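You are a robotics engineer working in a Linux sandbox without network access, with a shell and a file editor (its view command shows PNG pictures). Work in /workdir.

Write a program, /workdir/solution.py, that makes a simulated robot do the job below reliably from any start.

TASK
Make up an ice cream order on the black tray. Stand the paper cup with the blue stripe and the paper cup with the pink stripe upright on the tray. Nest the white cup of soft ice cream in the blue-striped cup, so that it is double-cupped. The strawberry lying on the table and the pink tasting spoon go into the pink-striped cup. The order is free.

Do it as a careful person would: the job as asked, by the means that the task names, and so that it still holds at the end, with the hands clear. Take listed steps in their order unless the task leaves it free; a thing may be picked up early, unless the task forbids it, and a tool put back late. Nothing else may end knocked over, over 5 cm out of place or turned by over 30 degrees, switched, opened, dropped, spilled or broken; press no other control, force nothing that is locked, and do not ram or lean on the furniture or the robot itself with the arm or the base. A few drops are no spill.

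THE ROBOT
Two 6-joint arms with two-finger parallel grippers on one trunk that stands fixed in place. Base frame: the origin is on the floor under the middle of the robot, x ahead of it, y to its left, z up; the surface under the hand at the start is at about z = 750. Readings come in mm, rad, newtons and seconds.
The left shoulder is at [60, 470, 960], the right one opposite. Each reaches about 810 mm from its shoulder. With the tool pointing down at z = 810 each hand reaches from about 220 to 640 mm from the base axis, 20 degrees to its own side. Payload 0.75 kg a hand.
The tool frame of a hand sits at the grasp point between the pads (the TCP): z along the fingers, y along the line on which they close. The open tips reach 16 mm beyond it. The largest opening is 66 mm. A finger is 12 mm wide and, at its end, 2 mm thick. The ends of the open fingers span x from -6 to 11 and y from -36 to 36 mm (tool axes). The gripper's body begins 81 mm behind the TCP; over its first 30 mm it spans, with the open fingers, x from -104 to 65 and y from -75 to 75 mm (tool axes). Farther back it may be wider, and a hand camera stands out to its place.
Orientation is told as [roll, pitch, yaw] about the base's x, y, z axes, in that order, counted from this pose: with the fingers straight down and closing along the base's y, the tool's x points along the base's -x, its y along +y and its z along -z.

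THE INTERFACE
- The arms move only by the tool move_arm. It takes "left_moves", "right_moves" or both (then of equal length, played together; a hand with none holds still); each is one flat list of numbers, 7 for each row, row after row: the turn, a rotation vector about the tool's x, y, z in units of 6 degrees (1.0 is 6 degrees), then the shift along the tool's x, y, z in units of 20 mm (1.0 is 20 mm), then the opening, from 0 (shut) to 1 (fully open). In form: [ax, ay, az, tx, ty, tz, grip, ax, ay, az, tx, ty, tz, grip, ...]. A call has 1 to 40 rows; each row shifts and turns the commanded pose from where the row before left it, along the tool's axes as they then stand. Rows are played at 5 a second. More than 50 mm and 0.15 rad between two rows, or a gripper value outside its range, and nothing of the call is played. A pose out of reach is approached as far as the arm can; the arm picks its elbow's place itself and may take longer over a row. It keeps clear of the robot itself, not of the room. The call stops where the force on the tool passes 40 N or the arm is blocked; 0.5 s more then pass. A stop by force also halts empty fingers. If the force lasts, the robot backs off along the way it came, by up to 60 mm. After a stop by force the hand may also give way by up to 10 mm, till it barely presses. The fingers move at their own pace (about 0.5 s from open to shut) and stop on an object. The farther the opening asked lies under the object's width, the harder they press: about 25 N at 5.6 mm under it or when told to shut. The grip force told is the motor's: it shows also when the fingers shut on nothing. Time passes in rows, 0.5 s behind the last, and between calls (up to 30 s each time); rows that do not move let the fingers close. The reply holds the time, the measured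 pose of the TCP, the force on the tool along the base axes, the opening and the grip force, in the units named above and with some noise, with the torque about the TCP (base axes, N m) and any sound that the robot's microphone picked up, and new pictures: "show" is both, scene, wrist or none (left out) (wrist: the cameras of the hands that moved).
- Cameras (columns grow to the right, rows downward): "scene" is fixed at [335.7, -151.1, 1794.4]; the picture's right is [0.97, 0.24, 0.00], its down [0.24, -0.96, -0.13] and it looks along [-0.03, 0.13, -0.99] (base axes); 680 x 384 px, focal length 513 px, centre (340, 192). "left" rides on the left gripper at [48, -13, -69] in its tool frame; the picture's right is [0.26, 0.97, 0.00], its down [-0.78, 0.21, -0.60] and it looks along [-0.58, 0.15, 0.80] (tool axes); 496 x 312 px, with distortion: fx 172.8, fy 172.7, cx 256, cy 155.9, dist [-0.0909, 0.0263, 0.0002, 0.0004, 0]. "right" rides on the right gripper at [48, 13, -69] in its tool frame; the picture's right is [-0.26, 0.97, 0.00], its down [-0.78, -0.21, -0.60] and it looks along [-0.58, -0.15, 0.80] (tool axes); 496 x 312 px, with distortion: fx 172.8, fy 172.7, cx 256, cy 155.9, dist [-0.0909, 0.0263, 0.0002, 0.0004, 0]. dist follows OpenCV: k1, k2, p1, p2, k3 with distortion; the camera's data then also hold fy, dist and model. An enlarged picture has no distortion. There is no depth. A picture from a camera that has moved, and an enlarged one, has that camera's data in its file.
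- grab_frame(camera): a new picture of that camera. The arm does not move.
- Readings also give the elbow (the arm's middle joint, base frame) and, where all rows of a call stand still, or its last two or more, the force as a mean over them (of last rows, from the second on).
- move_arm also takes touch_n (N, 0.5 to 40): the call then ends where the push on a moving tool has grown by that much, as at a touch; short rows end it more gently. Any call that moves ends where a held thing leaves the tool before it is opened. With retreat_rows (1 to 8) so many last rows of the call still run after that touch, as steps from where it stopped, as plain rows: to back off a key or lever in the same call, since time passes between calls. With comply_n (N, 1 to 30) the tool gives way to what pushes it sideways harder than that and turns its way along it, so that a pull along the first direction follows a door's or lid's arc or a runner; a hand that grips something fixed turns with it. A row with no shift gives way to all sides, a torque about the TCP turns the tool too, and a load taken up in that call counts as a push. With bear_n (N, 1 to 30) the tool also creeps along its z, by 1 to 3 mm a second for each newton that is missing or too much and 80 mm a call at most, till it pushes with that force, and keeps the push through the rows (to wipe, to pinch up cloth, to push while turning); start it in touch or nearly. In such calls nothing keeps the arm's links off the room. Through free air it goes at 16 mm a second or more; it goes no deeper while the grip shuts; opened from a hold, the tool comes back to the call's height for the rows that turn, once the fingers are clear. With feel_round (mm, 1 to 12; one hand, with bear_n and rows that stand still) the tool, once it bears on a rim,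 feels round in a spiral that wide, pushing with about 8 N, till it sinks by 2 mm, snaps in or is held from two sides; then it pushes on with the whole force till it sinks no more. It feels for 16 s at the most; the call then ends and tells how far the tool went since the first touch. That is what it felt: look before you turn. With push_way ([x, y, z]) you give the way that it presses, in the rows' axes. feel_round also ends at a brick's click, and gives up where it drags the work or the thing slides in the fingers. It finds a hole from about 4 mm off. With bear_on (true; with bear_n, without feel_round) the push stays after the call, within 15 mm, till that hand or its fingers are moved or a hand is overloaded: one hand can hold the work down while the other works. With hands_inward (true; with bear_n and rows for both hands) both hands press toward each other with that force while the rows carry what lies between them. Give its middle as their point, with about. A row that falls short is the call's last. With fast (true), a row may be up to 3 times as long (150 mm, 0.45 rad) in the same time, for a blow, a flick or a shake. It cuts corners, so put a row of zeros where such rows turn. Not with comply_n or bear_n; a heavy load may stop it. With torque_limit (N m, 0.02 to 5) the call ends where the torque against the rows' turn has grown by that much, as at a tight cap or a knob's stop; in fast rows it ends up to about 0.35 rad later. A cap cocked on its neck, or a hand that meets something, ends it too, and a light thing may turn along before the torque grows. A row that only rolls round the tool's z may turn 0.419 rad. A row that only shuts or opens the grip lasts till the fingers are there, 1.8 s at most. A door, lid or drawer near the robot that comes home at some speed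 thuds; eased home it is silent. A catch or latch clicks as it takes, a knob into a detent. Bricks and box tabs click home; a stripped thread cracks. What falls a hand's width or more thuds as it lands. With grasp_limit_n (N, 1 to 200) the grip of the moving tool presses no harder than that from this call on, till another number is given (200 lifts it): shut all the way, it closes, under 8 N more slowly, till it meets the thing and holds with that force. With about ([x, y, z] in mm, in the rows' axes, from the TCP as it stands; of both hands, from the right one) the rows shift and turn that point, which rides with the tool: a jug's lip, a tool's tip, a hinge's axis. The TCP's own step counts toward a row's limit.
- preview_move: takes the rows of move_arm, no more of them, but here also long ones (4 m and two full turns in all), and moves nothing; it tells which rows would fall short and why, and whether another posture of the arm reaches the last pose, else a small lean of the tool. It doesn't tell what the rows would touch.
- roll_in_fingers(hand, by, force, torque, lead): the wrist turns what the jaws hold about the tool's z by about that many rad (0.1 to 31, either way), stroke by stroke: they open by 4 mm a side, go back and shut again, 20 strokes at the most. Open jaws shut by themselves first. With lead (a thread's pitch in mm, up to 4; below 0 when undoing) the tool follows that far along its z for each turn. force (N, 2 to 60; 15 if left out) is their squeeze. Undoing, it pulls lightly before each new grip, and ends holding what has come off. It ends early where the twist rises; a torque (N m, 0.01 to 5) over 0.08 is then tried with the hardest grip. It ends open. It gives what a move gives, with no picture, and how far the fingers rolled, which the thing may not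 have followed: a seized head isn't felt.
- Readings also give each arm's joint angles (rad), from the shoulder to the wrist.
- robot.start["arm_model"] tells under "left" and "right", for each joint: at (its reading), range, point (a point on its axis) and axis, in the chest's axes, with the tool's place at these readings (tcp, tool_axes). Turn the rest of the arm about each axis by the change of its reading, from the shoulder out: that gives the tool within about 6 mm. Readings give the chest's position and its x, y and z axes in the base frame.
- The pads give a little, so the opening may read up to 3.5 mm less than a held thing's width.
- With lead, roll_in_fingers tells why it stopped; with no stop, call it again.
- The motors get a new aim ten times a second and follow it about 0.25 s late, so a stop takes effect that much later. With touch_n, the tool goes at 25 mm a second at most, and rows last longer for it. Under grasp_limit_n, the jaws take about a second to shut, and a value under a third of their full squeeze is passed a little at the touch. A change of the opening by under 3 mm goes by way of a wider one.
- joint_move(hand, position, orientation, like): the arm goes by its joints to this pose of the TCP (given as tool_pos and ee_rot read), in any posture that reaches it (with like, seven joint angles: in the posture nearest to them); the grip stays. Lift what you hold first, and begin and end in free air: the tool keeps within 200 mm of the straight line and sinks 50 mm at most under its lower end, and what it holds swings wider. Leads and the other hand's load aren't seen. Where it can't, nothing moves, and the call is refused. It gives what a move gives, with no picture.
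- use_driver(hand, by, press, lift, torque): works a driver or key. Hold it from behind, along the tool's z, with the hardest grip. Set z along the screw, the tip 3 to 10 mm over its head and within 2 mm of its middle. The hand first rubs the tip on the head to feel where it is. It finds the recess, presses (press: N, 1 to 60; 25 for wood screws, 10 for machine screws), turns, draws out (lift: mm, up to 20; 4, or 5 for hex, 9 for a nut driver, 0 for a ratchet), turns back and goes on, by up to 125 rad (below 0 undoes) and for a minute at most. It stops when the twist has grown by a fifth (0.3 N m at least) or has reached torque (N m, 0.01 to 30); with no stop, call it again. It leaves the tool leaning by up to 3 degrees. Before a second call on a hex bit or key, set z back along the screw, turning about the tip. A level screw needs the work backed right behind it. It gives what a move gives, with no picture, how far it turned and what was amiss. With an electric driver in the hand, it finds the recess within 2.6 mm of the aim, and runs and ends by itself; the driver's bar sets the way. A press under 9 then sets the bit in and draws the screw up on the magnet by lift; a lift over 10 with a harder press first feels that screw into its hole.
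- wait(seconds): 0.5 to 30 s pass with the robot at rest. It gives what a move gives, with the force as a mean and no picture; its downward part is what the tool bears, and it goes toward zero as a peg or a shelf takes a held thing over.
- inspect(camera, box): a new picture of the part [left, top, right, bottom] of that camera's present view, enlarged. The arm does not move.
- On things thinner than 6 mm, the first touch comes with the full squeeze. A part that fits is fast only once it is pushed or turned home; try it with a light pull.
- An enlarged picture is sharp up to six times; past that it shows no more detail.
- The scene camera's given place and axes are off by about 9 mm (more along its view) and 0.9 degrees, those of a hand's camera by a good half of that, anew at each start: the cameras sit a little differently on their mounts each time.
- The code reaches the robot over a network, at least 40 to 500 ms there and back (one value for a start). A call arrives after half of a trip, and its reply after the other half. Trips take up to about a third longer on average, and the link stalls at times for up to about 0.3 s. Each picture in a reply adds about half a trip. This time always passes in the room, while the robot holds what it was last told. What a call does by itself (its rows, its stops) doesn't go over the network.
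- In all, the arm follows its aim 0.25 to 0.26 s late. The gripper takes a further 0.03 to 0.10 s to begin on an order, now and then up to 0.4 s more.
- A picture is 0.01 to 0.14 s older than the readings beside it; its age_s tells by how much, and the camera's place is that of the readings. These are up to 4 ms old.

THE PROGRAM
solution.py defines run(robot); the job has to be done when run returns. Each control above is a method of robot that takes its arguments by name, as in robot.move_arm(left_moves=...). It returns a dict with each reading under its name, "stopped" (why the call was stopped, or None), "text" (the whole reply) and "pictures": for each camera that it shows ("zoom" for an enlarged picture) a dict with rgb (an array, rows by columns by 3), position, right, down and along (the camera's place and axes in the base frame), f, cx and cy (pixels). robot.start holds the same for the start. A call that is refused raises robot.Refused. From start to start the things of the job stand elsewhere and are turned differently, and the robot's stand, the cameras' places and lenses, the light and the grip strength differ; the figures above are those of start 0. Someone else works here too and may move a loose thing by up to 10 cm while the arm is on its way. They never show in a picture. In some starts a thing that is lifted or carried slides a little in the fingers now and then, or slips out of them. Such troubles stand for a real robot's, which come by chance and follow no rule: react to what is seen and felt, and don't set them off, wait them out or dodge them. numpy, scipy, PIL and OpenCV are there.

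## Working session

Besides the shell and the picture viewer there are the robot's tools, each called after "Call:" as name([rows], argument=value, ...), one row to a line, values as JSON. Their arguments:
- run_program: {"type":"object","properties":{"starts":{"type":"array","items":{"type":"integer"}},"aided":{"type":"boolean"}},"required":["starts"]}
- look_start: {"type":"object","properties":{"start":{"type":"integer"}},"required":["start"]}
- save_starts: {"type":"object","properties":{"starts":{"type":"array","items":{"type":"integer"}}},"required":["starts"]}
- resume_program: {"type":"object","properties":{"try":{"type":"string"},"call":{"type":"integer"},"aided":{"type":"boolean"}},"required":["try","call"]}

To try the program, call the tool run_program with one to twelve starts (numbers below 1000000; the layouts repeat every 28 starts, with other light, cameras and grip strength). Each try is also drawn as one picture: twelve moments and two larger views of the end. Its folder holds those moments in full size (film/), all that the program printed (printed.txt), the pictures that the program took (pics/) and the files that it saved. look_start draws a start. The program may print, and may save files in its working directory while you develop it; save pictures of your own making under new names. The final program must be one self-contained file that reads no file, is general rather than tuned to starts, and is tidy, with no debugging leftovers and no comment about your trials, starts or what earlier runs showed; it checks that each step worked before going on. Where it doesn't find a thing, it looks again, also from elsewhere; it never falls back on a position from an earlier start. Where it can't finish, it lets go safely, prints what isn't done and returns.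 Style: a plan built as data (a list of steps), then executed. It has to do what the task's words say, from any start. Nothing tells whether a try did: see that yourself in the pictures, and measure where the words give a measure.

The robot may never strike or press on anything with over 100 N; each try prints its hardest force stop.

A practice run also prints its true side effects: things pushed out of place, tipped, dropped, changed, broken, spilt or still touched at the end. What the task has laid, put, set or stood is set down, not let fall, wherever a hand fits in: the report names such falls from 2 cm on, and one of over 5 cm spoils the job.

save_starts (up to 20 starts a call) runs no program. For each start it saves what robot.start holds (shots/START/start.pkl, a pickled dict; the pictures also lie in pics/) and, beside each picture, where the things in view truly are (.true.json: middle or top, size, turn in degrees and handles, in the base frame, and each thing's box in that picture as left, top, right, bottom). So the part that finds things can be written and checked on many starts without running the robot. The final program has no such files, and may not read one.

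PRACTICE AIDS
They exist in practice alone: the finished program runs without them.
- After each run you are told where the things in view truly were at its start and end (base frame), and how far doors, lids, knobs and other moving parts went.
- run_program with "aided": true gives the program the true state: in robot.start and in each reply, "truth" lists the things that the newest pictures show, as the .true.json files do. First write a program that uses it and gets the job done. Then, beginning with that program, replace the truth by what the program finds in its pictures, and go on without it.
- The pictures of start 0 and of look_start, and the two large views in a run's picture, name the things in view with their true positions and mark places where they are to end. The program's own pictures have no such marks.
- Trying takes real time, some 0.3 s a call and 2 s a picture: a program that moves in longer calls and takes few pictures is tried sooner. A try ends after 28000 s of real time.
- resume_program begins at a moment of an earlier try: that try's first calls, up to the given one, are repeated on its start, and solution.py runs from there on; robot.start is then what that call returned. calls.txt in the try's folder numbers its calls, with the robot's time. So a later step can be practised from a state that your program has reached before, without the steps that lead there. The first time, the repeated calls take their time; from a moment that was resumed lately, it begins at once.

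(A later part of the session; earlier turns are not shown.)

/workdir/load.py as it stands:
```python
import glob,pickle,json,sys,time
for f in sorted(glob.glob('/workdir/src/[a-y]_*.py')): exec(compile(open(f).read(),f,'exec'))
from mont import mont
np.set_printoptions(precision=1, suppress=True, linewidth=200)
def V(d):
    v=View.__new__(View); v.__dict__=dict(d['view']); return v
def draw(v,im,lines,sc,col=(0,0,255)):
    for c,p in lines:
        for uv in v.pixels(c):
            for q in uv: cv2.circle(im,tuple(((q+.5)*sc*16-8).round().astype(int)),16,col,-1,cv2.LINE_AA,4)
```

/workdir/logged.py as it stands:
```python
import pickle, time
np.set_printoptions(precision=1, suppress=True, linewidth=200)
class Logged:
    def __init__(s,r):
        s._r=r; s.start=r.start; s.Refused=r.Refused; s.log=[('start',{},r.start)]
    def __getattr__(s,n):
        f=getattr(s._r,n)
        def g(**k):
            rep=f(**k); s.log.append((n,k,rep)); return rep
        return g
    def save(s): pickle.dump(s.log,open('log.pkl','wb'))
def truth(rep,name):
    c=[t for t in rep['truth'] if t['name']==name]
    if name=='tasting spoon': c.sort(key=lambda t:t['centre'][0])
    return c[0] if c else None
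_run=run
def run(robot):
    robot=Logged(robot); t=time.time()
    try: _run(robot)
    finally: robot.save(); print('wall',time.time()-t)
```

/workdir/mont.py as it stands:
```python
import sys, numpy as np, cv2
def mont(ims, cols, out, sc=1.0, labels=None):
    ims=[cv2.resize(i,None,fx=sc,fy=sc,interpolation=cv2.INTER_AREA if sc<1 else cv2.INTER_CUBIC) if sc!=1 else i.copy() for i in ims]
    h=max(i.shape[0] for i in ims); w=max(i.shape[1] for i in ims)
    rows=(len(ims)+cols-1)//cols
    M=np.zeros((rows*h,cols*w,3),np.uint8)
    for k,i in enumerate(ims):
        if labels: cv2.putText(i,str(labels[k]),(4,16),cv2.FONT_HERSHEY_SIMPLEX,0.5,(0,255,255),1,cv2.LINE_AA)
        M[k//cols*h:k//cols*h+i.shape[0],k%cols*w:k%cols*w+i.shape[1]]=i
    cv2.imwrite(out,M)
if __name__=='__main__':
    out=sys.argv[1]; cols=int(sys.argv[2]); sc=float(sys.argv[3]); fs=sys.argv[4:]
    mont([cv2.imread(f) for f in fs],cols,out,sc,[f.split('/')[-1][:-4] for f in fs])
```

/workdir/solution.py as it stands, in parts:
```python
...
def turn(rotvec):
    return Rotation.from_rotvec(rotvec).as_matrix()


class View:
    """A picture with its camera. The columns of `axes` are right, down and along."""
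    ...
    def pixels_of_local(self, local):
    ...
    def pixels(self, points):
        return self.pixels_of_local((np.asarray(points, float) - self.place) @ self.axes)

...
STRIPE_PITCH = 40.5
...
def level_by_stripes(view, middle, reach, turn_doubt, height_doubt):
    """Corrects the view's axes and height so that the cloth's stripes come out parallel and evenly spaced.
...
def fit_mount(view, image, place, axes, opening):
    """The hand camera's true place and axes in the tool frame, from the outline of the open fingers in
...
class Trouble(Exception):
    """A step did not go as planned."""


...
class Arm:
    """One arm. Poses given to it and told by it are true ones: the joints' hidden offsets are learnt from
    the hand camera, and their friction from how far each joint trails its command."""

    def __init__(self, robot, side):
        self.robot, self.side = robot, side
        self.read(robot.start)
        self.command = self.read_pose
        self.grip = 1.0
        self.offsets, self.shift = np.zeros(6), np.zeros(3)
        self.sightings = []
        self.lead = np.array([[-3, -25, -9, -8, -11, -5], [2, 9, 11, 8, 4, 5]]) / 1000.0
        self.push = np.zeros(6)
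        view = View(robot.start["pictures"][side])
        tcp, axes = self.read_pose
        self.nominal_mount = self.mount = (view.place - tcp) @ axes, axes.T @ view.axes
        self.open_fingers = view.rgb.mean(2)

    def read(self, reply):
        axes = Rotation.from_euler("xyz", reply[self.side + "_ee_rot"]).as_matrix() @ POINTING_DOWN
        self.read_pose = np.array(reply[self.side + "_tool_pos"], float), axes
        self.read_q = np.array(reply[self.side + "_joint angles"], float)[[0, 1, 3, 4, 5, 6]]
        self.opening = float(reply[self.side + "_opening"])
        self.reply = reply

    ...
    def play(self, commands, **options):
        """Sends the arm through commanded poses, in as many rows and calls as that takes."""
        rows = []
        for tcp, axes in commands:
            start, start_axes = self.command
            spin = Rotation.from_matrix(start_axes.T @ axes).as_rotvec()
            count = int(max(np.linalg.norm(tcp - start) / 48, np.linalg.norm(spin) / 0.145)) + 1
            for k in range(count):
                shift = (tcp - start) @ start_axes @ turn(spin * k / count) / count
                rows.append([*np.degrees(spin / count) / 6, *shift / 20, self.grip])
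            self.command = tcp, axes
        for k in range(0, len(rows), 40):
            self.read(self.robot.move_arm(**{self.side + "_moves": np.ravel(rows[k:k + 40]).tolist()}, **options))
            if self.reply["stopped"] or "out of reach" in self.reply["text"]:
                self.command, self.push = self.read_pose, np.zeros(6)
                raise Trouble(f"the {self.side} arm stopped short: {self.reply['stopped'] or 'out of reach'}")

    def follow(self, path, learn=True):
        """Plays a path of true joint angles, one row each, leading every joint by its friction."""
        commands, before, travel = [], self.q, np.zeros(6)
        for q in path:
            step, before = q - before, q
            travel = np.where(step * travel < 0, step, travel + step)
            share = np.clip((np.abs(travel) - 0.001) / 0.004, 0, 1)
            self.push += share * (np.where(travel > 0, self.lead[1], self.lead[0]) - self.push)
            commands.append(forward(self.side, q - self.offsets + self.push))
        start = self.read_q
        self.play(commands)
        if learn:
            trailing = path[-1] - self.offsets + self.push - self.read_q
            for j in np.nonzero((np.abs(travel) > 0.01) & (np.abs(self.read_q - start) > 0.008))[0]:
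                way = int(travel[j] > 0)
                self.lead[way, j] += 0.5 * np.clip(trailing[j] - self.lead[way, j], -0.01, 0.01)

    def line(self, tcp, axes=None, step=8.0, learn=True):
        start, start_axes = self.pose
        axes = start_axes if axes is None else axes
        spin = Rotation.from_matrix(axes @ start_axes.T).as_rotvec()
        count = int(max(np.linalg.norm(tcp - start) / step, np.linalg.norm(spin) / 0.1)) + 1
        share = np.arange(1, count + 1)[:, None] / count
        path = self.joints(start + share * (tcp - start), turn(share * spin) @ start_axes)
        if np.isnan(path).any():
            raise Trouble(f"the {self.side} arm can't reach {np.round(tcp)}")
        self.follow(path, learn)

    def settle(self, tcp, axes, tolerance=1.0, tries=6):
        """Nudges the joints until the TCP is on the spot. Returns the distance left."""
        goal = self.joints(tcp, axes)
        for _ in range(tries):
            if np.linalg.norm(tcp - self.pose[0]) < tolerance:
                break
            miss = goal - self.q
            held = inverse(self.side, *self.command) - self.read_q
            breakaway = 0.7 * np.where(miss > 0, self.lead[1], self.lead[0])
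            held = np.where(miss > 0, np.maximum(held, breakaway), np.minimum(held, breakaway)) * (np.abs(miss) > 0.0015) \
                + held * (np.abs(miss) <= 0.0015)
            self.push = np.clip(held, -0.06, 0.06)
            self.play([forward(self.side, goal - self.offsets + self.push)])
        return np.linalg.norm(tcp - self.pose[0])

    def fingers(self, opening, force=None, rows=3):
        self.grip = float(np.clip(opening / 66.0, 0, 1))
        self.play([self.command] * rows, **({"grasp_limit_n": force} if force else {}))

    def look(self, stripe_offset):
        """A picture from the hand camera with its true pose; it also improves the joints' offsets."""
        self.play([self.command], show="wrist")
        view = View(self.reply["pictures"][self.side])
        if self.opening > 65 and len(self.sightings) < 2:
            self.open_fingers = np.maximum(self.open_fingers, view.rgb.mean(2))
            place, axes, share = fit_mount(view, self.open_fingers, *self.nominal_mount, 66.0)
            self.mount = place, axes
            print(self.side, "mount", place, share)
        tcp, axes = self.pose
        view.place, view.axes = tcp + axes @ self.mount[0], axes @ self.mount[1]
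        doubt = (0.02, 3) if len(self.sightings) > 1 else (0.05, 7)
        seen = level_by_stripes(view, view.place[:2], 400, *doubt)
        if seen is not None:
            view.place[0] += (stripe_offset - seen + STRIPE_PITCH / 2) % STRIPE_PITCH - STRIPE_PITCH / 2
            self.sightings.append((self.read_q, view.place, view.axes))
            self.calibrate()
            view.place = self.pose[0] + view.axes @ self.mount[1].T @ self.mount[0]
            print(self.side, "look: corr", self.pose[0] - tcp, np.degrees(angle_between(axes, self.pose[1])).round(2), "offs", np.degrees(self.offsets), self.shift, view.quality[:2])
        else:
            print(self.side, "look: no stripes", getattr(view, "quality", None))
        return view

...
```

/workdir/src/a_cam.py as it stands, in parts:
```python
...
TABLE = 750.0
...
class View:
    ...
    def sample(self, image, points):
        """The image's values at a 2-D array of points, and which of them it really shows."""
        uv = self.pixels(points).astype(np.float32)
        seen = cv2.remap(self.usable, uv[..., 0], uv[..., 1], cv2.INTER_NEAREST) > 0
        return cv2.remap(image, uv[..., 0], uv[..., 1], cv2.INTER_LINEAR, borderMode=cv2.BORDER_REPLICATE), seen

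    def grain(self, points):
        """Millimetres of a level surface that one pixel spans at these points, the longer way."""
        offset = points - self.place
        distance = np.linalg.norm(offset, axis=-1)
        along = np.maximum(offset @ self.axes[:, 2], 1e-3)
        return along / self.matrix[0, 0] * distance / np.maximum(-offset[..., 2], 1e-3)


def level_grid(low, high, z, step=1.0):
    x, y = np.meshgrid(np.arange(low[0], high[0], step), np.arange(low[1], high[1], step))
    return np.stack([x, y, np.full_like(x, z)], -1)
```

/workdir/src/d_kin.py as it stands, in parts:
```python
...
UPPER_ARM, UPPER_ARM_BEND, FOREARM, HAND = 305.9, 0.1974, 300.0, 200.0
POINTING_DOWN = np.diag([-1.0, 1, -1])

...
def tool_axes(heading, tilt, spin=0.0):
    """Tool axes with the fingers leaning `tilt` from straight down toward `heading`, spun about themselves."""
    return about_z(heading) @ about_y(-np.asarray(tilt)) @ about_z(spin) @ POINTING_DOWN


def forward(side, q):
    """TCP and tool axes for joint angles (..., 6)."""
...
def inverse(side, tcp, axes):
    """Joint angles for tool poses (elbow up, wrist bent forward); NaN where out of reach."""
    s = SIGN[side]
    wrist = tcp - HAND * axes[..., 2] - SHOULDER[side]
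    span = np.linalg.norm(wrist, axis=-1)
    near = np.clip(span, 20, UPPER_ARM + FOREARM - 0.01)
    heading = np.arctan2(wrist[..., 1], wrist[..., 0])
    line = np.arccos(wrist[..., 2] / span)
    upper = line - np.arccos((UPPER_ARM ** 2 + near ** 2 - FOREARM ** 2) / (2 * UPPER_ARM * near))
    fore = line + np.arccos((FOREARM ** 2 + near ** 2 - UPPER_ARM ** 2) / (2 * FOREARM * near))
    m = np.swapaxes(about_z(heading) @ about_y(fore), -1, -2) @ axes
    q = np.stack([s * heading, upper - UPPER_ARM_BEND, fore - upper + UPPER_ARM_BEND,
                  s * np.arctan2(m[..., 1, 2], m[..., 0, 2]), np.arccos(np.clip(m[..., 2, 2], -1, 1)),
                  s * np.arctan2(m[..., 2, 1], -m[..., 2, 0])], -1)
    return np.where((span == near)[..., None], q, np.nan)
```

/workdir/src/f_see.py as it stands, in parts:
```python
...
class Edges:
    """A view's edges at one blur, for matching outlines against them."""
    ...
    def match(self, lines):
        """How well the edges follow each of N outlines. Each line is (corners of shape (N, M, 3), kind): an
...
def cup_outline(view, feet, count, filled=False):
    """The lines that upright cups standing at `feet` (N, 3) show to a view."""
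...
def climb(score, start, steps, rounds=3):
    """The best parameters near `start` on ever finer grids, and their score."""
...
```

```bash
cd /workdir && cat > src/e_arm.py <<'E'
class Trouble(Exception):
    """A step did not go as planned."""


def angle_between(a, b):
    return Rotation.from_matrix(np.swapaxes(a, -1, -2) @ b).magnitude()


def finger_points(opening, backs):
    """Corners of both fingers' cross-sections at these distances behind the tips, in the tool frame."""
    return np.array([[[2.6 + edge * min(4.8 + 0.385 * back, 30), sign * (opening / 2 + face), TIP - back]
                      for back in backs for edge in (-1, 1) for face in (0.085 * back, min(2 + 0.39 * back, 24))]
                     for sign in (-1, 1)])


class Arm:
    """One arm. Poses given to it and told by it are true ones: the joints' hidden offsets are learnt from
    the hand camera, and their friction from how far each joint trails its command."""

    def __init__(self, robot, side):
        self.robot, self.side = robot, side
        self.read(robot.start)
        self.command = self.read_pose
        self.grip = 1.0
        self.offsets, self.shift = np.zeros(6), np.zeros(3)
        self.sightings = []
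        self.lead = np.array([[-2.5, -28, -13, -3, -5, -2], [2.5, 3, 4, 3, 4, 2]]) / 1000.0
        self.push = np.zeros(6)
        view = View(robot.start["pictures"][side])
        tcp, axes = self.read_pose
        self.nominal_mount = self.mount = (view.place - tcp) @ axes, axes.T @ view.axes
        self.open_fingers = view.rgb.mean(2)

    def read(self, reply):
        axes = Rotation.from_euler("xyz", reply[self.side + "_ee_rot"]).as_matrix() @ POINTING_DOWN
        self.read_pose = np.array(reply[self.side + "_tool_pos"], float), axes
        self.read_q = inverse(self.side, *self.read_pose)
        self.opening = float(reply[self.side + "_opening"])
        self.reply = reply

    @property
    def q(self):
        return self.read_q + self.offsets

    @property
    def pose(self):
        tcp, axes = forward(self.side, self.q)
        return tcp + self.shift, axes

    def joints(self, tcp, axes):
        return inverse(self.side, tcp - self.shift, axes)

    def jump(self, tcp, axes):
        """Goes to a pose by the joints, which also makes the commanded pose known."""
        q = self.joints(tcp, axes) - self.offsets
        self.command, self.push = forward(self.side, q), np.zeros(6)
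        angles = Rotation.from_matrix(self.command[1] @ POINTING_DOWN).as_euler("xyz")
        self.read(self.robot.joint_move(hand=self.side, position=self.command[0].tolist(), orientation=angles.tolist(),
                                        like=np.insert(q, 2, 0).tolist()))

    def play(self, commands, **options):
        """Sends the arm through commanded poses, in as many rows and calls as that takes."""
        rows = []
        for tcp, axes in commands:
            start, start_axes = self.command
            spin = Rotation.from_matrix(start_axes.T @ axes).as_rotvec()
            count = int(max(np.linalg.norm(tcp - start) / 48, np.linalg.norm(spin) / 0.145)) + 1
            for k in range(count):
                shift = (tcp - start) @ start_axes @ turn(spin * k / count) / count
                rows.append([*np.degrees(spin / count) / 6, *shift / 20, self.grip])
            self.command = tcp, axes
        for k in range(0, len(rows), 40):
            self.read(self.robot.move_arm(**{self.side + "_moves": np.ravel(rows[k:k + 40]).tolist()}, **options))
            if self.reply["stopped"] or "out of reach" in self.reply["text"]:
                self.command, self.push = self.read_pose, np.zeros(6)
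                raise Trouble(f"the {self.side} arm stopped short: {self.reply['stopped'] or 'out of reach'}")

    def follow(self, path, learn=True):
        """Plays a path of true joint angles, one row each, leading every joint by its friction."""
        commands, before, travel = [], self.q, np.zeros(6)
        for q in path:
            step, before = q - before, q
            travel = np.where(step * travel < 0, step, travel + step)
            share = np.clip((np.abs(travel) - 0.001) / 0.004, 0, 1)
            self.push += share * (np.where(travel > 0, self.lead[1], self.lead[0]) - self.push)
            commands.append(forward(self.side, q - self.offsets + self.push))
        start = self.read_q
        self.play(commands)
        if learn:
            trailing = path[-1] - self.offsets + self.push - self.read_q
            for j in np.nonzero((np.abs(travel) > 0.01) & (np.abs(self.read_q - start) > 0.008))[0]:
                way = int(travel[j] > 0)
                self.lead[way, j] += 0.5 * np.clip(trailing[j] - self.lead[way, j], -0.01, 0.01)

    def line(self, tcp, axes=None, step=8.0, learn=True):
        start, start_axes = self.pose
        axes = start_axes if axes is None else axes
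        spin = Rotation.from_matrix(axes @ start_axes.T).as_rotvec()
        count = int(max(np.linalg.norm(tcp - start) / step, np.linalg.norm(spin) / 0.1)) + 1
        share = np.arange(1, count + 1)[:, None] / count
        path = self.joints(start + share * (tcp - start), turn(share * spin) @ start_axes)
        if np.isnan(path).any():
            raise Trouble(f"the {self.side} arm can't reach {np.round(tcp)}")
        self.follow(path, learn)

    def settle(self, tcp, axes, tolerance=1.0, tries=6):
        """Nudges the joints until the TCP is on the spot. Returns the distance left."""
        goal = self.joints(tcp, axes)
        for _ in range(tries):
            if np.linalg.norm(tcp - self.pose[0]) < tolerance:
                break
            miss = goal - self.q
            held = inverse(self.side, *self.command) - self.read_q
            breakaway = 0.7 * np.where(miss > 0, self.lead[1], self.lead[0])
            held = np.where(miss > 0, np.maximum(held, breakaway), np.minimum(held, breakaway)) * (np.abs(miss) > 0.0015) \
                + held * (np.abs(miss) <= 0.0015)
            self.push = np.clip(held, -0.06, 0.06)
            self.play([forward(self.side, goal - self.offsets + self.push)])
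        return np.linalg.norm(tcp - self.pose[0])

    def fingers(self, opening, force=None, rows=3):
        self.grip = float(np.clip(opening / 66.0, 0, 1))
        self.play([self.command] * rows, **({"grasp_limit_n": force} if force else {}))

    def look(self, stripe_offset):
        """A picture from the hand camera with its true pose; it also improves the joints' offsets."""
        self.play([self.command], show="wrist")
        view = View(self.reply["pictures"][self.side])
        if self.opening > 65 and len(self.sightings) < 2:
            self.open_fingers = np.maximum(self.open_fingers, view.rgb.mean(2))
            place, axes, share = fit_mount(view, self.open_fingers, *self.nominal_mount, 66.0)
            self.mount = place, axes
            print(self.side, "mount", place, share)
        for finger in finger_points(self.opening, np.arange(0, 80, 6)):
            outline = view.pixels_of_local((finger - self.mount[0]) @ self.mount[1])
            cv2.fillConvexPoly(view.usable, cv2.convexHull(np.round(outline).astype(np.int32)), 0)
        view.usable = cv2.erode(view.usable, np.ones((7, 7), np.uint8))
        tcp, axes = self.pose
        view.place, view.axes = tcp + axes @ self.mount[0], axes @ self.mount[1]
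        doubt = (0.02, 3) if len(self.sightings) > 1 else (0.05, 7)
        seen = level_by_stripes(view, view.place[:2], 400, *doubt)
        if seen is not None:
            view.place[0] += (stripe_offset - seen + STRIPE_PITCH / 2) % STRIPE_PITCH - STRIPE_PITCH / 2
            self.sightings.append((self.read_q, view.place, view.axes))
            self.calibrate()
            view.place = self.pose[0] + view.axes @ self.mount[1].T @ self.mount[0]
            print(self.side, "look: corr", self.pose[0] - tcp, np.degrees(angle_between(axes, self.pose[1])).round(2), "offs", np.degrees(self.offsets), self.shift, view.quality[:2])
        else:
            print(self.side, "look: no stripes", getattr(view, "quality", None))
        return view

    def calibrate(self):
        q, places, cameras = (np.array(column) for column in zip(*self.sightings))
        axes = cameras @ self.mount[1].T
        tcps = places - axes @ self.mount[0]
        weights = np.append(np.ones(len(q) - 1), 3)[:, None]

        def misfit(x):
            tcp, model = forward(self.side, q + x[:6])
            off = np.column_stack([(tcp - tcps)[:, ::2] + x[6:], Rotation.from_matrix(
                model @ np.swapaxes(axes, 1, 2)).as_rotvec() / 0.005])
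            return np.concatenate([(off * weights).ravel(), x / [0.008, 0.01, 0.01, 0.05, 0.05, 0.05, 5, 2]])

        x = least_squares(misfit, np.append(self.offsets, self.shift[::2]), loss="soft_l1", f_scale=2, x_scale="jac").x
        self.offsets = x[:6]
        self.shift[::2] += (tcps[-1] - self.pose[0])[::2]
E
sed -i 's/^POINTING_DOWN = /TIP = 16.4\nPOINTING_DOWN = /' src/d_kin.py
cat > exlib.py <<'E'
rad=np.radians
class X:
    def __init__(s,robot):
        s.robot=robot; s.R=Arm(robot,'right'); s.L=Arm(robot,'left'); s.views=[]
        s.L.jump(np.array([300.,500,1050]),tool_axes(0,0)); print(s.L.reply['text'][:600])
        s.R.jump(np.array([300.,-500,1050]),tool_axes(0,0))
        r=robot.grab_frame(camera='scene'); s.T={t['name']:t for t in r['truth'] if 'spoon' not in t['name']}; s.T['spoon']=truth(r,'tasting spoon')
        s.sv=View(r['pictures']['scene']); s.ph=level_by_stripes(s.sv,np.array([500.,0]),np.array([350,600]),0.015,10)
    def zoom(s,P,mm):
        sv=s.sv; u,v=sv.pixels(P); d=(P-sv.place)@sv.axes[:,2]; k=mm*sv.matrix[0,0]/d
        k=min(k,1); u=np.clip(u,340*k,680-340*k); v=np.clip(v,192*k,384-192*k)
        return s.robot.inspect(camera='scene',box=[int(u-340*k),int(v-192*k),int(u+340*k),int(v+192*k)])
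    def go(s,a,p,R,step=25,tol=1.0,tries=6,learn=True):
        p=np.array(p,float); n=len(s.robot.log); a.line(p,R,step,learn); e=a.pose[0]-p; a.settle(p,R,tol,tries)
        print(a.side,'to',p,'first',e,'then',a.pose[0]-p,'calls',len(s.robot.log)-n,'F',a.reply[a.side+'_contact_force'],'op',a.opening,'lead',(a.lead*1000).round().astype(int).tolist())
    def look(s,a):
        v=a.look(s.ph); s.views.append(dict(view=dict(v.__dict__),truth=a.reply.get('truth'),name=f'{len(s.robot.log)} {a.side}',pose=a.pose,opening=a.opening)); pickle.dump(s.views,open('views.pkl','wb')); return v
    def tell(s,a,name,P=None):
        r=s.zoom(a.pose[0] if P is None else P,0.6)
        for t in r['truth']:
            if any(n in t['name'] for n in name.split(',')): print('   truth',t['name'],t['centre'],'tilt',t['tilt'],'yaw',t['yaw'],t['foot_top_z'],'tcp',a.pose[0],'op',a.opening,a.reply[a.side+'_gripper_force'])
    def foot(s,name): return np.array([*s.T[name]['centre'][:2],750.])
def fit_cup(v,f,filled=False):
    p=f
    for st,bl in ((4,3),(2,1.5),(0.8,0.9)):
        E=Edges(v,bl); p,sc=climb(lambda F:E.match(cup_outline(v,F,64,filled)),p,[st,st,0.6*(st<1)],2)
    print('  cup fit',p,p-f,round(float(sc),2)); return p
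E
cat > ex4.py <<'E'
def run(robot):
    x=X(robot); A=x.R
    w=x.foot('small white ice cream cup'); b=x.foot('blue striped paper cup')
    x.go(A,[380,-300,950],tool_axes(rad(40),0),30,3); v=x.look(A); 
    print(robot.preview_move(right_moves=[0,0,0,0,0,0,1])['text'])
    x.go(A,b+[-50,-50,150],tool_axes(rad(45),0),30,3); v=x.look(A); b1=fit_cup(v,b)
    h=rad(70); t=rad(55); R=tool_axes(h,t); f=np.array([np.cos(h),np.sin(h),0])
    def tip(c,s,d): return c+s*f+[0,0,71-d]-R@[2.6,0,TIP]
    x.go(A,tip(w,-70,-100),R,25,3)
    x.go(A,tip(w,-60,-40),R,20,2); v=x.look(A); w1=fit_cup(v,w+b1-b,True)
    x.go(A,tip(w1,-50,15),R,10); v=x.look(A); w2=fit_cup(v,w1,True)
    x.go(A,tip(w1,-14,15),R,5,0.8)
    x.tell(A,'white')
    A.fingers(0,12,6); print(A.reply['text'][:700]); x.tell(A,'white')
    x.go(A,tip(w1,-14,15-90),R,8,2); x.tell(A,'white'); x.look(A)
    A.read(robot.wait(seconds=10)); x.tell(A,'white')
    b1[2]=w1[2]
    x.go(A,tip(b1,-14,15-90),R,15,1); x.tell(A,'white,blue'); x.look(A)
    for up in (50,30,22,18,14,10):
        x.go(A,tip(b1,-14,15-up),R,4,1,2,False); x.tell(A,'white,blue')
    A.fingers(66); x.tell(A,'white,blue')
    x.go(A,tip(b1,-50,-20),R,4,2,2); x.tell(A,'white,blue'); x.look(A)
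E
cat src/[a-f]_*.py exlib.py ex4.py logged.py > solution.py
```

```text
(no output)
```

Call:
run_program(starts=[5], aided=true)

```text
start 5: the program ran to its end; ended at 97 s after 65 calls; force stops 0; side effects: none; picture: runs/006_start5/film.png
truly, at the start (base frame, mm): blue striped paper cup middle [290.0, -112.0, 786.0], turned -124.0 degrees; serving tray middle [497.0, -92.0, 758.0], turned -104.0 degrees; small white ice cream cup middle [351.0, -297.0, 804.0], turned -80.0 degrees; pink striped paper cup middle [420.0, 245.0, 786.0], turned 86.0 degrees; strawberry middle [509.0, 219.0, 765.0], turned -117.0 degrees; tasting spoon middle [321.0, 75.0, 752.0], turned -100.0 degrees; tasting spoon middle [571.0, 403.0, 752.0], turned -89.0 degrees; tasting spoon middle [607.0, 395.0, 752.0], turned -85.0 degrees; marker pen middle [450.0, -320.0, 759.0], turned -85.0 degrees; paper cup middle [455.0, 540.0, 786.0], turned -40.0 degrees
truly, at the end (base frame, mm): blue striped paper cup middle [317.0, -109.0, 786.0], turned 179.0 degrees; serving tray middle [497.0, -92.0, 758.0], turned -104.0 degrees; small white ice cream cup middle [266.0, -188.0, 803.0], turned -74.0 degrees; pink striped paper cup middle [420.0, 245.0, 786.0], turned 86.0 degrees; strawberry middle [509.0, 219.0, 765.0], turned -117.0 degrees; tasting spoon middle [321.0, 75.0, 752.0], turned -100.0 degrees; marker pen middle [450.0, -320.0, 759.0], turned -85.0 degrees; paper cup middle [455.0, 540.0, 786.0], turned -40.0 degrees; data lead plug middle [528.0, -365.0, 753.0], turned -165.0 degrees; paper cup middle [460.0, 640.0, 786.0], turned -90.0 degrees; green striped paper cup middle [565.0, 540.0, 786.0], turned 160.0 degrees; paper cup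 middle [570.0, 640.0, 786.0], turned 110.0 degrees; tasting spoon middle [571.0, 403.0, 752.0], turned -89.0 degrees; tasting spoon middle [607.0, 395.0, 752.0], turned -85.0 degrees
truly, parts that move: kitchen scale tare button slides from 0 (shut) to 2 (open) mm: -0 at the start, -0 to -0 on the way, -0 at the end
9. ] op 44.4 10.2
right to [ 293.1 -135.9  841.7] first [-1.1 -1.2 -2.9] then [-0.5 -0.5 -2.2] calls 3 F [-2.3, -1.9, -7.3] op 44.4 lead [[-8, -30, -15, 0, -5, -7], [4, 0, 8, 3, 7, 4]]
   truth blue striped paper cup [290.0, -112.0, 786.0] tilt 0 yaw -124.0 [750.0, 821.0] tcp [ 292.6 -136.4  839.5] op 44.4 10.5
   truth small white ice cream cup [266.0, -186.0, 822.0] tilt 1 yaw -70.0 [768.0, 877.0] tcp [ 292.6 -136.4  839.5] op 44.4 10.5
right to [ 293.1 -135.9  837.7] first [ 0.8  0.4 -0.4] then [-0.7 -0.8 -2.6] calls 3 F [9.0, 6.3, -12.5] op 44.6 lead [[-8, -30, -15, 0, -5, -7], [4, 0, 8, 3, 7, 4]]
   truth blue striped paper cup [290.0, -115.0, 786.0] tilt 4 yaw -128.0 [747.0, 824.0] tcp [ 292.4 -136.7  835.1] op 44.6 10.9
   truth small white ice cream cup [265.0, -187.0, 818.0] tilt 1 yaw -70.0 [764.0, 873.0] tcp [ 292.4 -136.7  835.1] op 44.6 10.9
right to [ 293.1 -135.9  833.7] first [-1.1  1.   1.5] then [ 0.8 -1.1 -1.8] calls 3 F [5.4, 6.1, -6.1] op 44.6 lead [[-8, -30, -15, 0, -5, -7], [4, 0, 8, 3, 7, 4]]
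   truth blue striped paper cup [291.0, -115.0, 785.0] tilt 4 yaw -130.0 [746.0, 823.0] tcp [ 293.9 -137.   831.9] op 44.6 10.8
   truth small white ice cream cup [267.0, -187.0, 815.0] tilt 1 yaw -71.0 [761.0, 869.0] tcp [ 293.9 -137.   831.9] op 44.6 10.8
right to [ 293.1 -135.9  829.7] first [ 1.8 -0.3  2.3] then [-0.1 -1.2 -1.8] calls 3 F [5.5, 0.0, -7.2] op 44.6 lead [[-8, -30, -15, 0, -5, -7], [4, 0, 8, 3, 7, 4]]
   truth blue striped paper cup [290.0, -115.0, 783.0] tilt 4 yaw -130.0 [743.0, 822.0] tcp [ 293.  -137.1  827.9] op 44.6 10.6
   truth small white ice cream cup [266.0, -187.0, 811.0] tilt 1 yaw -70.0 [756.0, 865.0] tcp [ 293.  -137.1  827.9] op 44.6 10.6
   truth blue striped paper cup [287.0, -114.0, 787.0] tilt 6 yaw -121.0 [747.0, 826.0] tcp [ 291.2 -132.   836. ] op 52.9 0.0
   truth small white ice cream cup [264.0, -186.0, 803.0] tilt 0 yaw -70.0 [749.0, 857.0] tcp [ 291.2 -132.   836. ] op 52.9 0.0
right to [ 280.8 -169.7  854.7] first [ 0.2 -1.3 -0.5] then [ 0.2 -1.3 -0.5] calls 1 F [7.4, 8.6, -12.2] op 66.2 lead [[-9, -28, -15, -5, -1, -7], [4, 0, 6, 3, 7, 4]]
   truth blue striped paper cup [317.0, -109.0, 786.0] tilt 0 yaw 179.0 [750.0, 821.0] tcp [ 281.1 -171.   854.2] op 66.2 0.3
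   truth small white ice cream cup [266.0, -188.0, 803.0] tilt 0 yaw -74.0 [749.0, 857.0] tcp [ 281.1 -171.   854.2] op 66.2 0.3
right look: no stripes (np.int64(79), 115, array([0.2, 0.1, 0.2]), np.float64(0.83))
wall 175.46373295783997
```

```bash
cd /workdir && cut -c1-260 runs/006_start5/printed.txt | head -70; ls runs/006_start5/pics | grep png
```

```text
clock: 1.8
left_tool_pos: [304.3, 499.1, 1044.1]
left_ee_rot: [-0.004, 0.016, -0.005]
left_contact_force: [13.5, 1.8, 3.3]
left_ft_torque: [-0.07, -0.46, 0.04]
left_opening: 65.9
left_gripper_force: 0.1
left_joint angles: [-0.12, -0.361, 0.0, 1.991, 0.002, 1.527, -0.126]
left_elbow: [11.9, 464.0, 1264.4]
right_tool_pos: [276.1, -89.2, 1054.8]
right_ee_rot: [-0.012, 0.007, 0.0]
right_contact_force: [-4.3, -7.4, -5.5]
right_ft_torque: [0.34, -0.14, 0.04]
right_opening: 66.1
right_gripper_force: 0.1
right_joint angles: [1.054, 0.286, 0.0, 1.206, 0.0, 1.663, 1.054]
right_elbow: [131.8, -348.1, 123
right to [ 380. -300.  950.] first [-2.1 -1.5 -3.1] then [2.2 1.8 0.2] calls 2 F [-12.6, -8.1, -4.5] op 66.1 lead [[-2, -28, -18, -3, -1, -5], [2, 4, 4, 3, 4, 2]]
right mount [ 46.5  11.  -74.8] 0.984375
right look: corr [10.9 -2.6 -0.1] 2.39 offs [-0.2  0.2 -0.2 -0.8 -0.2  2.3] [7.6 0.  0.1] (np.int64(512), 539)
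every row is in reach
right to [ 240. -162.  900.] first [ 0.5 -0.6 -2.5] then [ 0.5 -0.6 -2.5] calls 1 F [-5.8, -11.9, 0.1] op 66.1 lead [[-2, -28, -18, -3, -1, -5], [4, 0, 4, 1, 4, 3]]
right mount [ 46.4  11.3 -74.6] 1.0
right look: corr [ 0.3 -0.6  2.1] 0.29 offs [-0.3 -0.1 -0.2 -0.5  0.1  2.1] [8.7 0.  0.8] (np.int64(383), 407)
  cup fit [ 302.  -111.5  752.3] [12.   0.5  2.3] 0.8
right to [ 323.  -374.   932.5] first [1.8 0.5 1.1] then [1.8 0.5 1.1] calls 1 F [-10.8, 3.6, 1.0] op 66.1 lead [[-8, -28, -14, -3, -1, -9], [4, 3, 4, 5, 8, 3]]
right to [ 326.4 -364.6  872.5] first [1.  1.3 1.3] then [ 0.1  0.6 -0.7] calls 2 F [4.2, -0.9, 5.8] op 66.1 lead [[-8, -28, -14, -3, -2, -12], [1, 4, 8, 8, 8, 3]]
right look: corr [-2.3  1.8 -2. ] 1.17 offs [ 0.3  0.1  0.3 -0.8 -0.6  2.7] [10.7  0.   2.4] (np.int64(112), 148)
  cup fit [ 370.4 -290.8  752.2] [ 7.4  5.8 -0.1] 0.18
right to [ 349.2 -349.   819.7] first [1.  0.4 0.7] then [-0.4  0.2  0. ] calls 4 F [8.9, -2.8, -12.4] op 66.1 lead [[-8, -28, -12, -3, -3, -12], [0, 4, 8, 9, 8, 3]]
right look: corr [ 1.1  0.9 -0.2] 0.6 offs [ 0.3  0.1 -0.1 -0.9  0.   3.1] [ 9.8  0.  -0. ] (np.int64(91), 104)
  cup fit [ 368.  -313.4  751.2] [ -2.3 -22.6  -1. ] 0.12
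right to [ 361.5 -315.1  819.7] first [ 0.7 -0.8 -0.7] then [-0.4  0.6 -0.1] calls 3 F [10.5, -0.9, -12.0] op 66.1 lead [[-8, -28, -12, -3, -3, -12], [2, 4, 8, 6, 8, 5]]
   truth small white ice cream cup [337.0, -364.0, 803.0] tilt 0 yaw -70.0 [749.0, 857.0] tcp [ 361.1 -314.5  819.6] op 66.1 0.1
clock: 36.9
left_tool_pos: [300.3, 499.9, 1045.0]
left_ee_rot: [-0.004, 0.015, -0.002]
left_contact_force: [3.8, 0.4, -0.4]
left_mean force: [4.05, 0.25, -0.25]
left_ft_torque: [-0.02, -0.03, 0.02]
left_opening: 65.9
left_gripper_force: 0.0
left_joint angles: [-0.126, -0.374, 0.0, 2.0, 0.002, 1.532, -0.127]
left_elbow: [4.9, 463.9, 1259.9]
right_tool_pos: [353.1, -316.3, 820.8]
right_ee_rot: [-0.082, -0.958, 1.304]
right_contact_force: [5.4, -0.1, -0.7]
right_mean force: [6.96, 0.29, -5.05]
right_ft_torque: [-0.01, -0.05, -0.05]
right_opening: 44.4
right_gripper_force: 10.2
right_joint angles: [0.005, 0.332, 0.0, 2.538, 1.744, 0.887, -2.871]
right_elbow: [211.5, -467.8, 1224.8]
right joints 
   truth small white ice cream cup [333.0, -363.0, 803.0] tilt 0 yaw -70.0 [749.0, 858.0] tcp [ 360.2 -314.6  820.1] op 44.4 10.2
right to [ 361.5 -315.1  909.7] first [-0.7 -1.2 -1.5] then [-0.3 -1.   0.2] calls 2 F [-0.8, -3.6, -10.5] op 44.4 lead [[-8, -30, -12, 0, -3, -12], [2, 4, 8, 6, 7, 4]]
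   truth small white ice cream cup [335.0, -365.0, 893.0] tilt 1 yaw -70.0 [838.0, 947.0] tcp [ 361.2 -316.2  909.9] op 44.4 10.7
right look: no stripes None
   truth small white ice cream cup [337.0, -364.0, 896.0] tilt 1 yaw -70.0 [841.0, 951.0] tcp [ 363.9 -316.   912.9] op 44.4 11.0
right to [ 293.1 -135.9  909.7] first [-0.  -2.1 -3.9] then [ 0.  -0.8 -0.5] calls 5 F [11.6, 8.5, -9.0] op 44.4 lead [[-8, -30, -15, 0, -5, -7], [4, 0, 8, 3, 7, 4]]
   truth blue striped paper cup [290.0, -112.0, 786.0] tilt 0 yaw -124.0 [750.0, 821.0] tcp [ 293.1 -136.7  909.2] op 44.4 10.8
   truth small white ice cream cup [266.0, -187.0, 892.0] tilt 0 yaw -71.0 [837.0, 946.0] tcp [ 293.1 -136.7  909.2] op 44.4 10.8
right look: no stripes None
right to [ 293.1 -135.9  869.7] first [-1.5 -1.6 -3. ] then [ 0.  -0.8 -1.6] calls 3 F [-2.8, -3.5, -8.1] op 44.4 lead [[-8, -30, -15, 0, -5, -7], [4, 0, 8, 3, 7, 4]]
   truth blue striped paper cup [290.0, -112.0, 786.0] tilt 0 yaw -124.0 [750.0, 821.0] tcp [ 293.1 -136.7  868.1] op 44.4 10.7
   truth small white ice cream cup [266.0, -186.0, 851.0] tilt 0 yaw -70.0 [796.0, 905.0] tcp [ 293.1 -136.7  868.1] op 44.4 10.7
right to [ 293.1 -135.9  849.7] first [ 3.  -0.5 -0.1] then [-0.1  0.3 -0.7] calls 2 F [6.4, 6.4, -3.5] op 44.4 lead [[-8, -30, -15, 0, -5, -7], [4, 0, 8, 3, 7, 4]]
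   truth blue striped paper cup [290.0, -112.0, 786.0] tilt 0 yaw -124.0 [750.0, 821.0] tcp [ 293.  -135.6  849. ] op 44.4 10.2
   truth small white ice cream cup [266.0, -186.0, 831.0] tilt 1 yaw -70.0 [776.0, 886.0] tcp [ 293.  -135.6  849. ] op 44.4 10.2
right to [ 293.1 -135.9  841.7] first [-1.1 -1.2 -2.9] then [-0.5 -0.5 -2.2] calls 3 F [-2.3, -1.9, -7.3] op 44.4 lead [[-8, -30, -15, 0, -5, -7], [4, 0, 8, 3, 7, 4]]
000_left.png
000_right.png
000_scene.png
003_scene.png
006_right.png
010_right.png
015_right.png
021_right.png
026_zoom.png
029_zoom.png
032_zoom.png
033_right.png
037_zoom.png
044_zoom.png
045_right.png
050_zoom.png
054_zoom.png
058_zoom.png
063_zoom.png
067_zoom.png
072_zoom.png
075_zoom.png
077_zoom.png
078_right.png
```

```bash
cd /workdir && P=runs/006_start5/pics && python3 mont.py w/m1.png 3 1.0 $P/006_right.png $P/010_right.png $P/015_right.png $P/021_right.png $P/026_zoom.png $P/029_zoom.png $P/033_right.png $P/063_zoom.png $P/075_zoom.png; python3 - <<'E'
import pickle
L=pickle.load(open('/workdir/runs/006_start5/log.pkl','rb'))
for i,(n,k,r) in enumerate(L):
    for t in r.get('truth',[]):
        if 'white' in t['name'] and i<28: print(i,n,r.get('clock'),t['centre'],t['yaw'],r.get('right_tool_pos'))
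print(L[24][2]['text'])
E
```

```text
0 start 0.0 [351.0, -297.0, 804.0] -80.0 [276.1, -89.3, 1054.5]
1 joint_move 1.8 [351.0, -297.0, 804.0] -80.0 [276.1, -89.2, 1054.8]
2 joint_move 4.1 [351.0, -297.0, 804.0] -80.0 [302.2, -499.0, 1045.4]
3 grab_frame None [351.0, -297.0, 804.0] -80.0 None
4 move_arm 7.5 [351.0, -297.0, 804.0] -80.0 [377.9, -301.5, 946.9]
5 move_arm 8.5 [351.0, -297.0, 804.0] -80.0 [382.2, -298.2, 950.2]
6 move_arm 9.5 [351.0, -297.0, 804.0] -80.0 [382.5, -298.0, 950.5]
7 preview_move None [351.0, -297.0, 804.0] -80.0 None
8 move_arm 13.6 [351.0, -297.0, 804.0] -80.0 [228.9, -162.3, 897.7]
9 move_arm 14.5 [351.0, -297.0, 804.0] -80.0 [228.5, -160.6, 897.6]
10 move_arm 18.4 [351.0, -297.0, 804.0] -80.0 [315.9, -371.8, 932.7]
11 move_arm 20.0 [333.0, -353.0, 804.0] -78.0 [318.3, -361.9, 872.7]
12 move_arm 21.1 [328.0, -367.0, 804.0] -78.0 [317.3, -362.6, 870.7]
13 move_arm 22.0 [328.0, -367.0, 804.0] -78.0 [317.1, -362.7, 870.5]
14 move_arm 24.6 [337.0, -367.0, 805.0] -78.0 [344.1, -349.4, 820.9]
15 move_arm 25.6 [337.0, -368.0, 805.0] -78.0 [345.0, -350.3, 818.2]
16 move_arm 26.7 [333.0, -367.0, 805.0] -79.0 [340.9, -349.2, 817.9]
17 move_arm 27.8 [334.0, -367.0, 804.0] -79.0 [342.7, -349.6, 820.2]
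18 move_arm 28.8 [334.0, -367.0, 804.0] -79.0 [342.7, -349.6, 820.6]
19 move_arm 31.6 [337.0, -364.0, 803.0] -70.0 [355.1, -317.7, 819.7]
20 move_arm 32.6 [337.0, -364.0, 803.0] -70.0 [354.4, -317.2, 819.0]
21 move_arm 33.5 [337.0, -364.0, 803.0] -70.0 [354.0, -316.2, 820.3]
22 inspect None [337.0, -364.0, 803.0] -70.0 None
23 move_arm 36.9 [333.0, -363.0, 803.0] -70.0 [353.1, -316.3, 820.8]
24 inspect None [333.0, -363.0, 803.0] -70.0 None
25 move_arm 40.5 [333.0, -365.0, 891.0] -70.0 [353.3, -317.3, 909.6]
26 move_arm 41.4 [334.0, -365.0, 893.0] -70.0 [353.7, -317.1, 911.3]
27 inspect None [335.0, -365.0, 893.0] -70.0 None
3.96 times; it has an f, cx and cy of its own
```

View /workdir/w/m1.png

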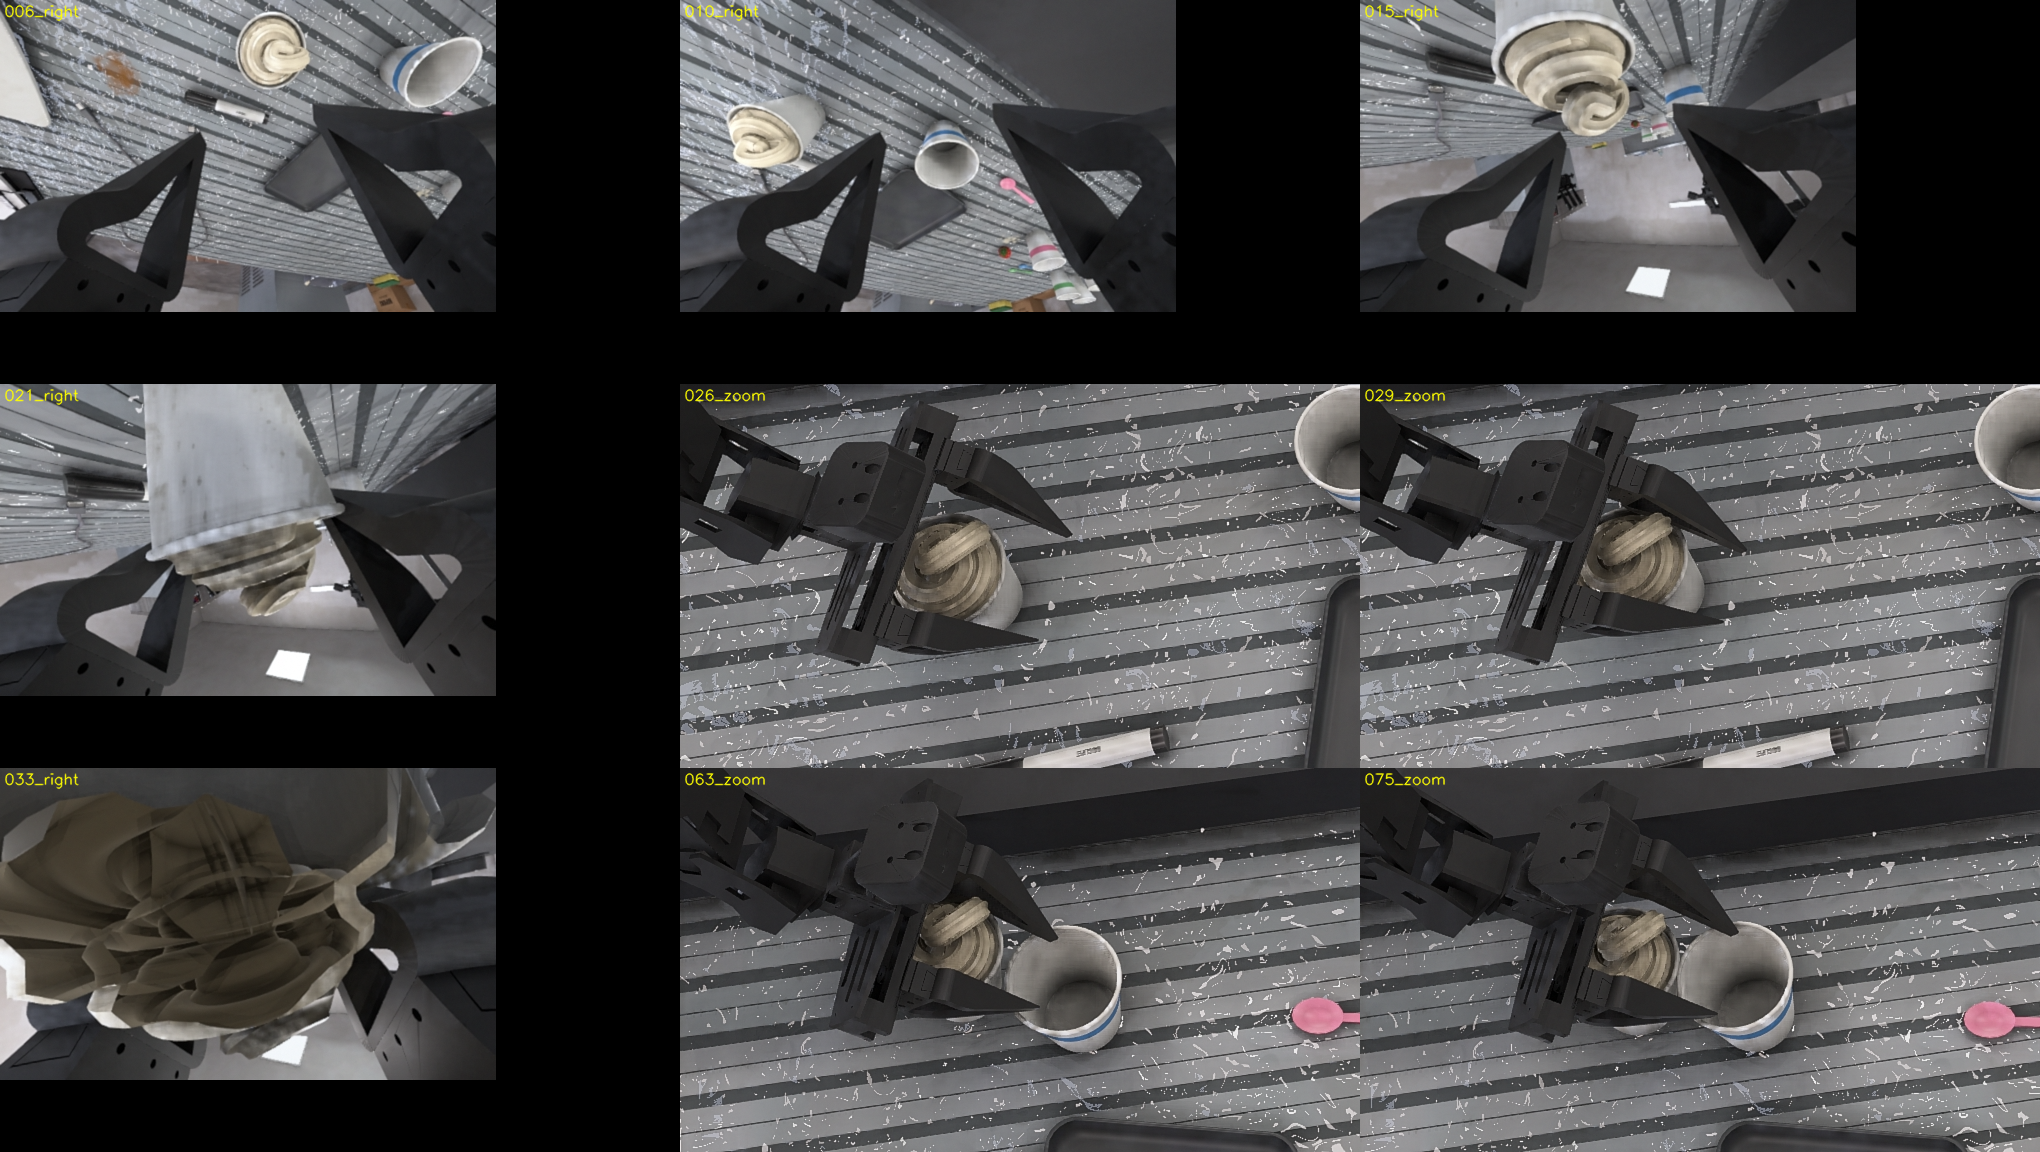

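```bash
cd /workdir && cat >> src/f_see.py <<'E'


def tints(view):
    """Per pixel, how much redder than green and how much bluer than green it is than the grey cloth."""
    image = np.log(cv2.GaussianBlur(view.rgb.astype(np.float32), (0, 0), 0.6) + 12)
    tint = image[..., ::2] - image[..., 1:2]
    light = cv2.GaussianBlur(view.rgb.max(2), (0, 0), 1.5)
    cloth = level_grid((200, -650), (850, 650), TABLE, 6.0)
    values, seen = view.sample(np.dstack([tint, light.astype(np.float32)]), cloth)
    seen &= (values[..., 2] > 70) & (values[..., 2] < 245)
    weights = view.grain(cloth)[seen] ** -2.0
    chosen = np.searchsorted(np.cumsum(weights), np.linspace(0, 0.999, 1000) * weights.sum())
    return tint - (np.median(values[seen][chosen, :2], axis=0) if seen.any() else 0)
E
python3 data.py > /dev/null; cat > t.py <<'E'
from load import *
S=pickle.load(open('w/scene.pkl','rb'))
ims=[]
for i in (0,3,6,9,10,14,15,21,24):
    d=S[i]; v=V(d); T=tints(v)
    g=level_grid((170,-620),(760,660),800,2.0); a,_=v.sample(v.rgb,g); b,_=v.sample(T,g)
    c=np.dstack([b[...,1],0*b[...,0],b[...,0]]); c=np.clip(128+(c-c.mean(2,keepdims=True))*900,0,255).astype(np.uint8)
    ims+= [np.rot90(a[...,::-1]).copy(),np.rot90(c).copy()]
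mont(ims[:12],3*1,'w/m1.png')
mont([np.vstack(ims[k:k+2]) for k in range(0,18,2)],3,'w/m1.png')
E
python3 t.py
```

```text
(no output)
```

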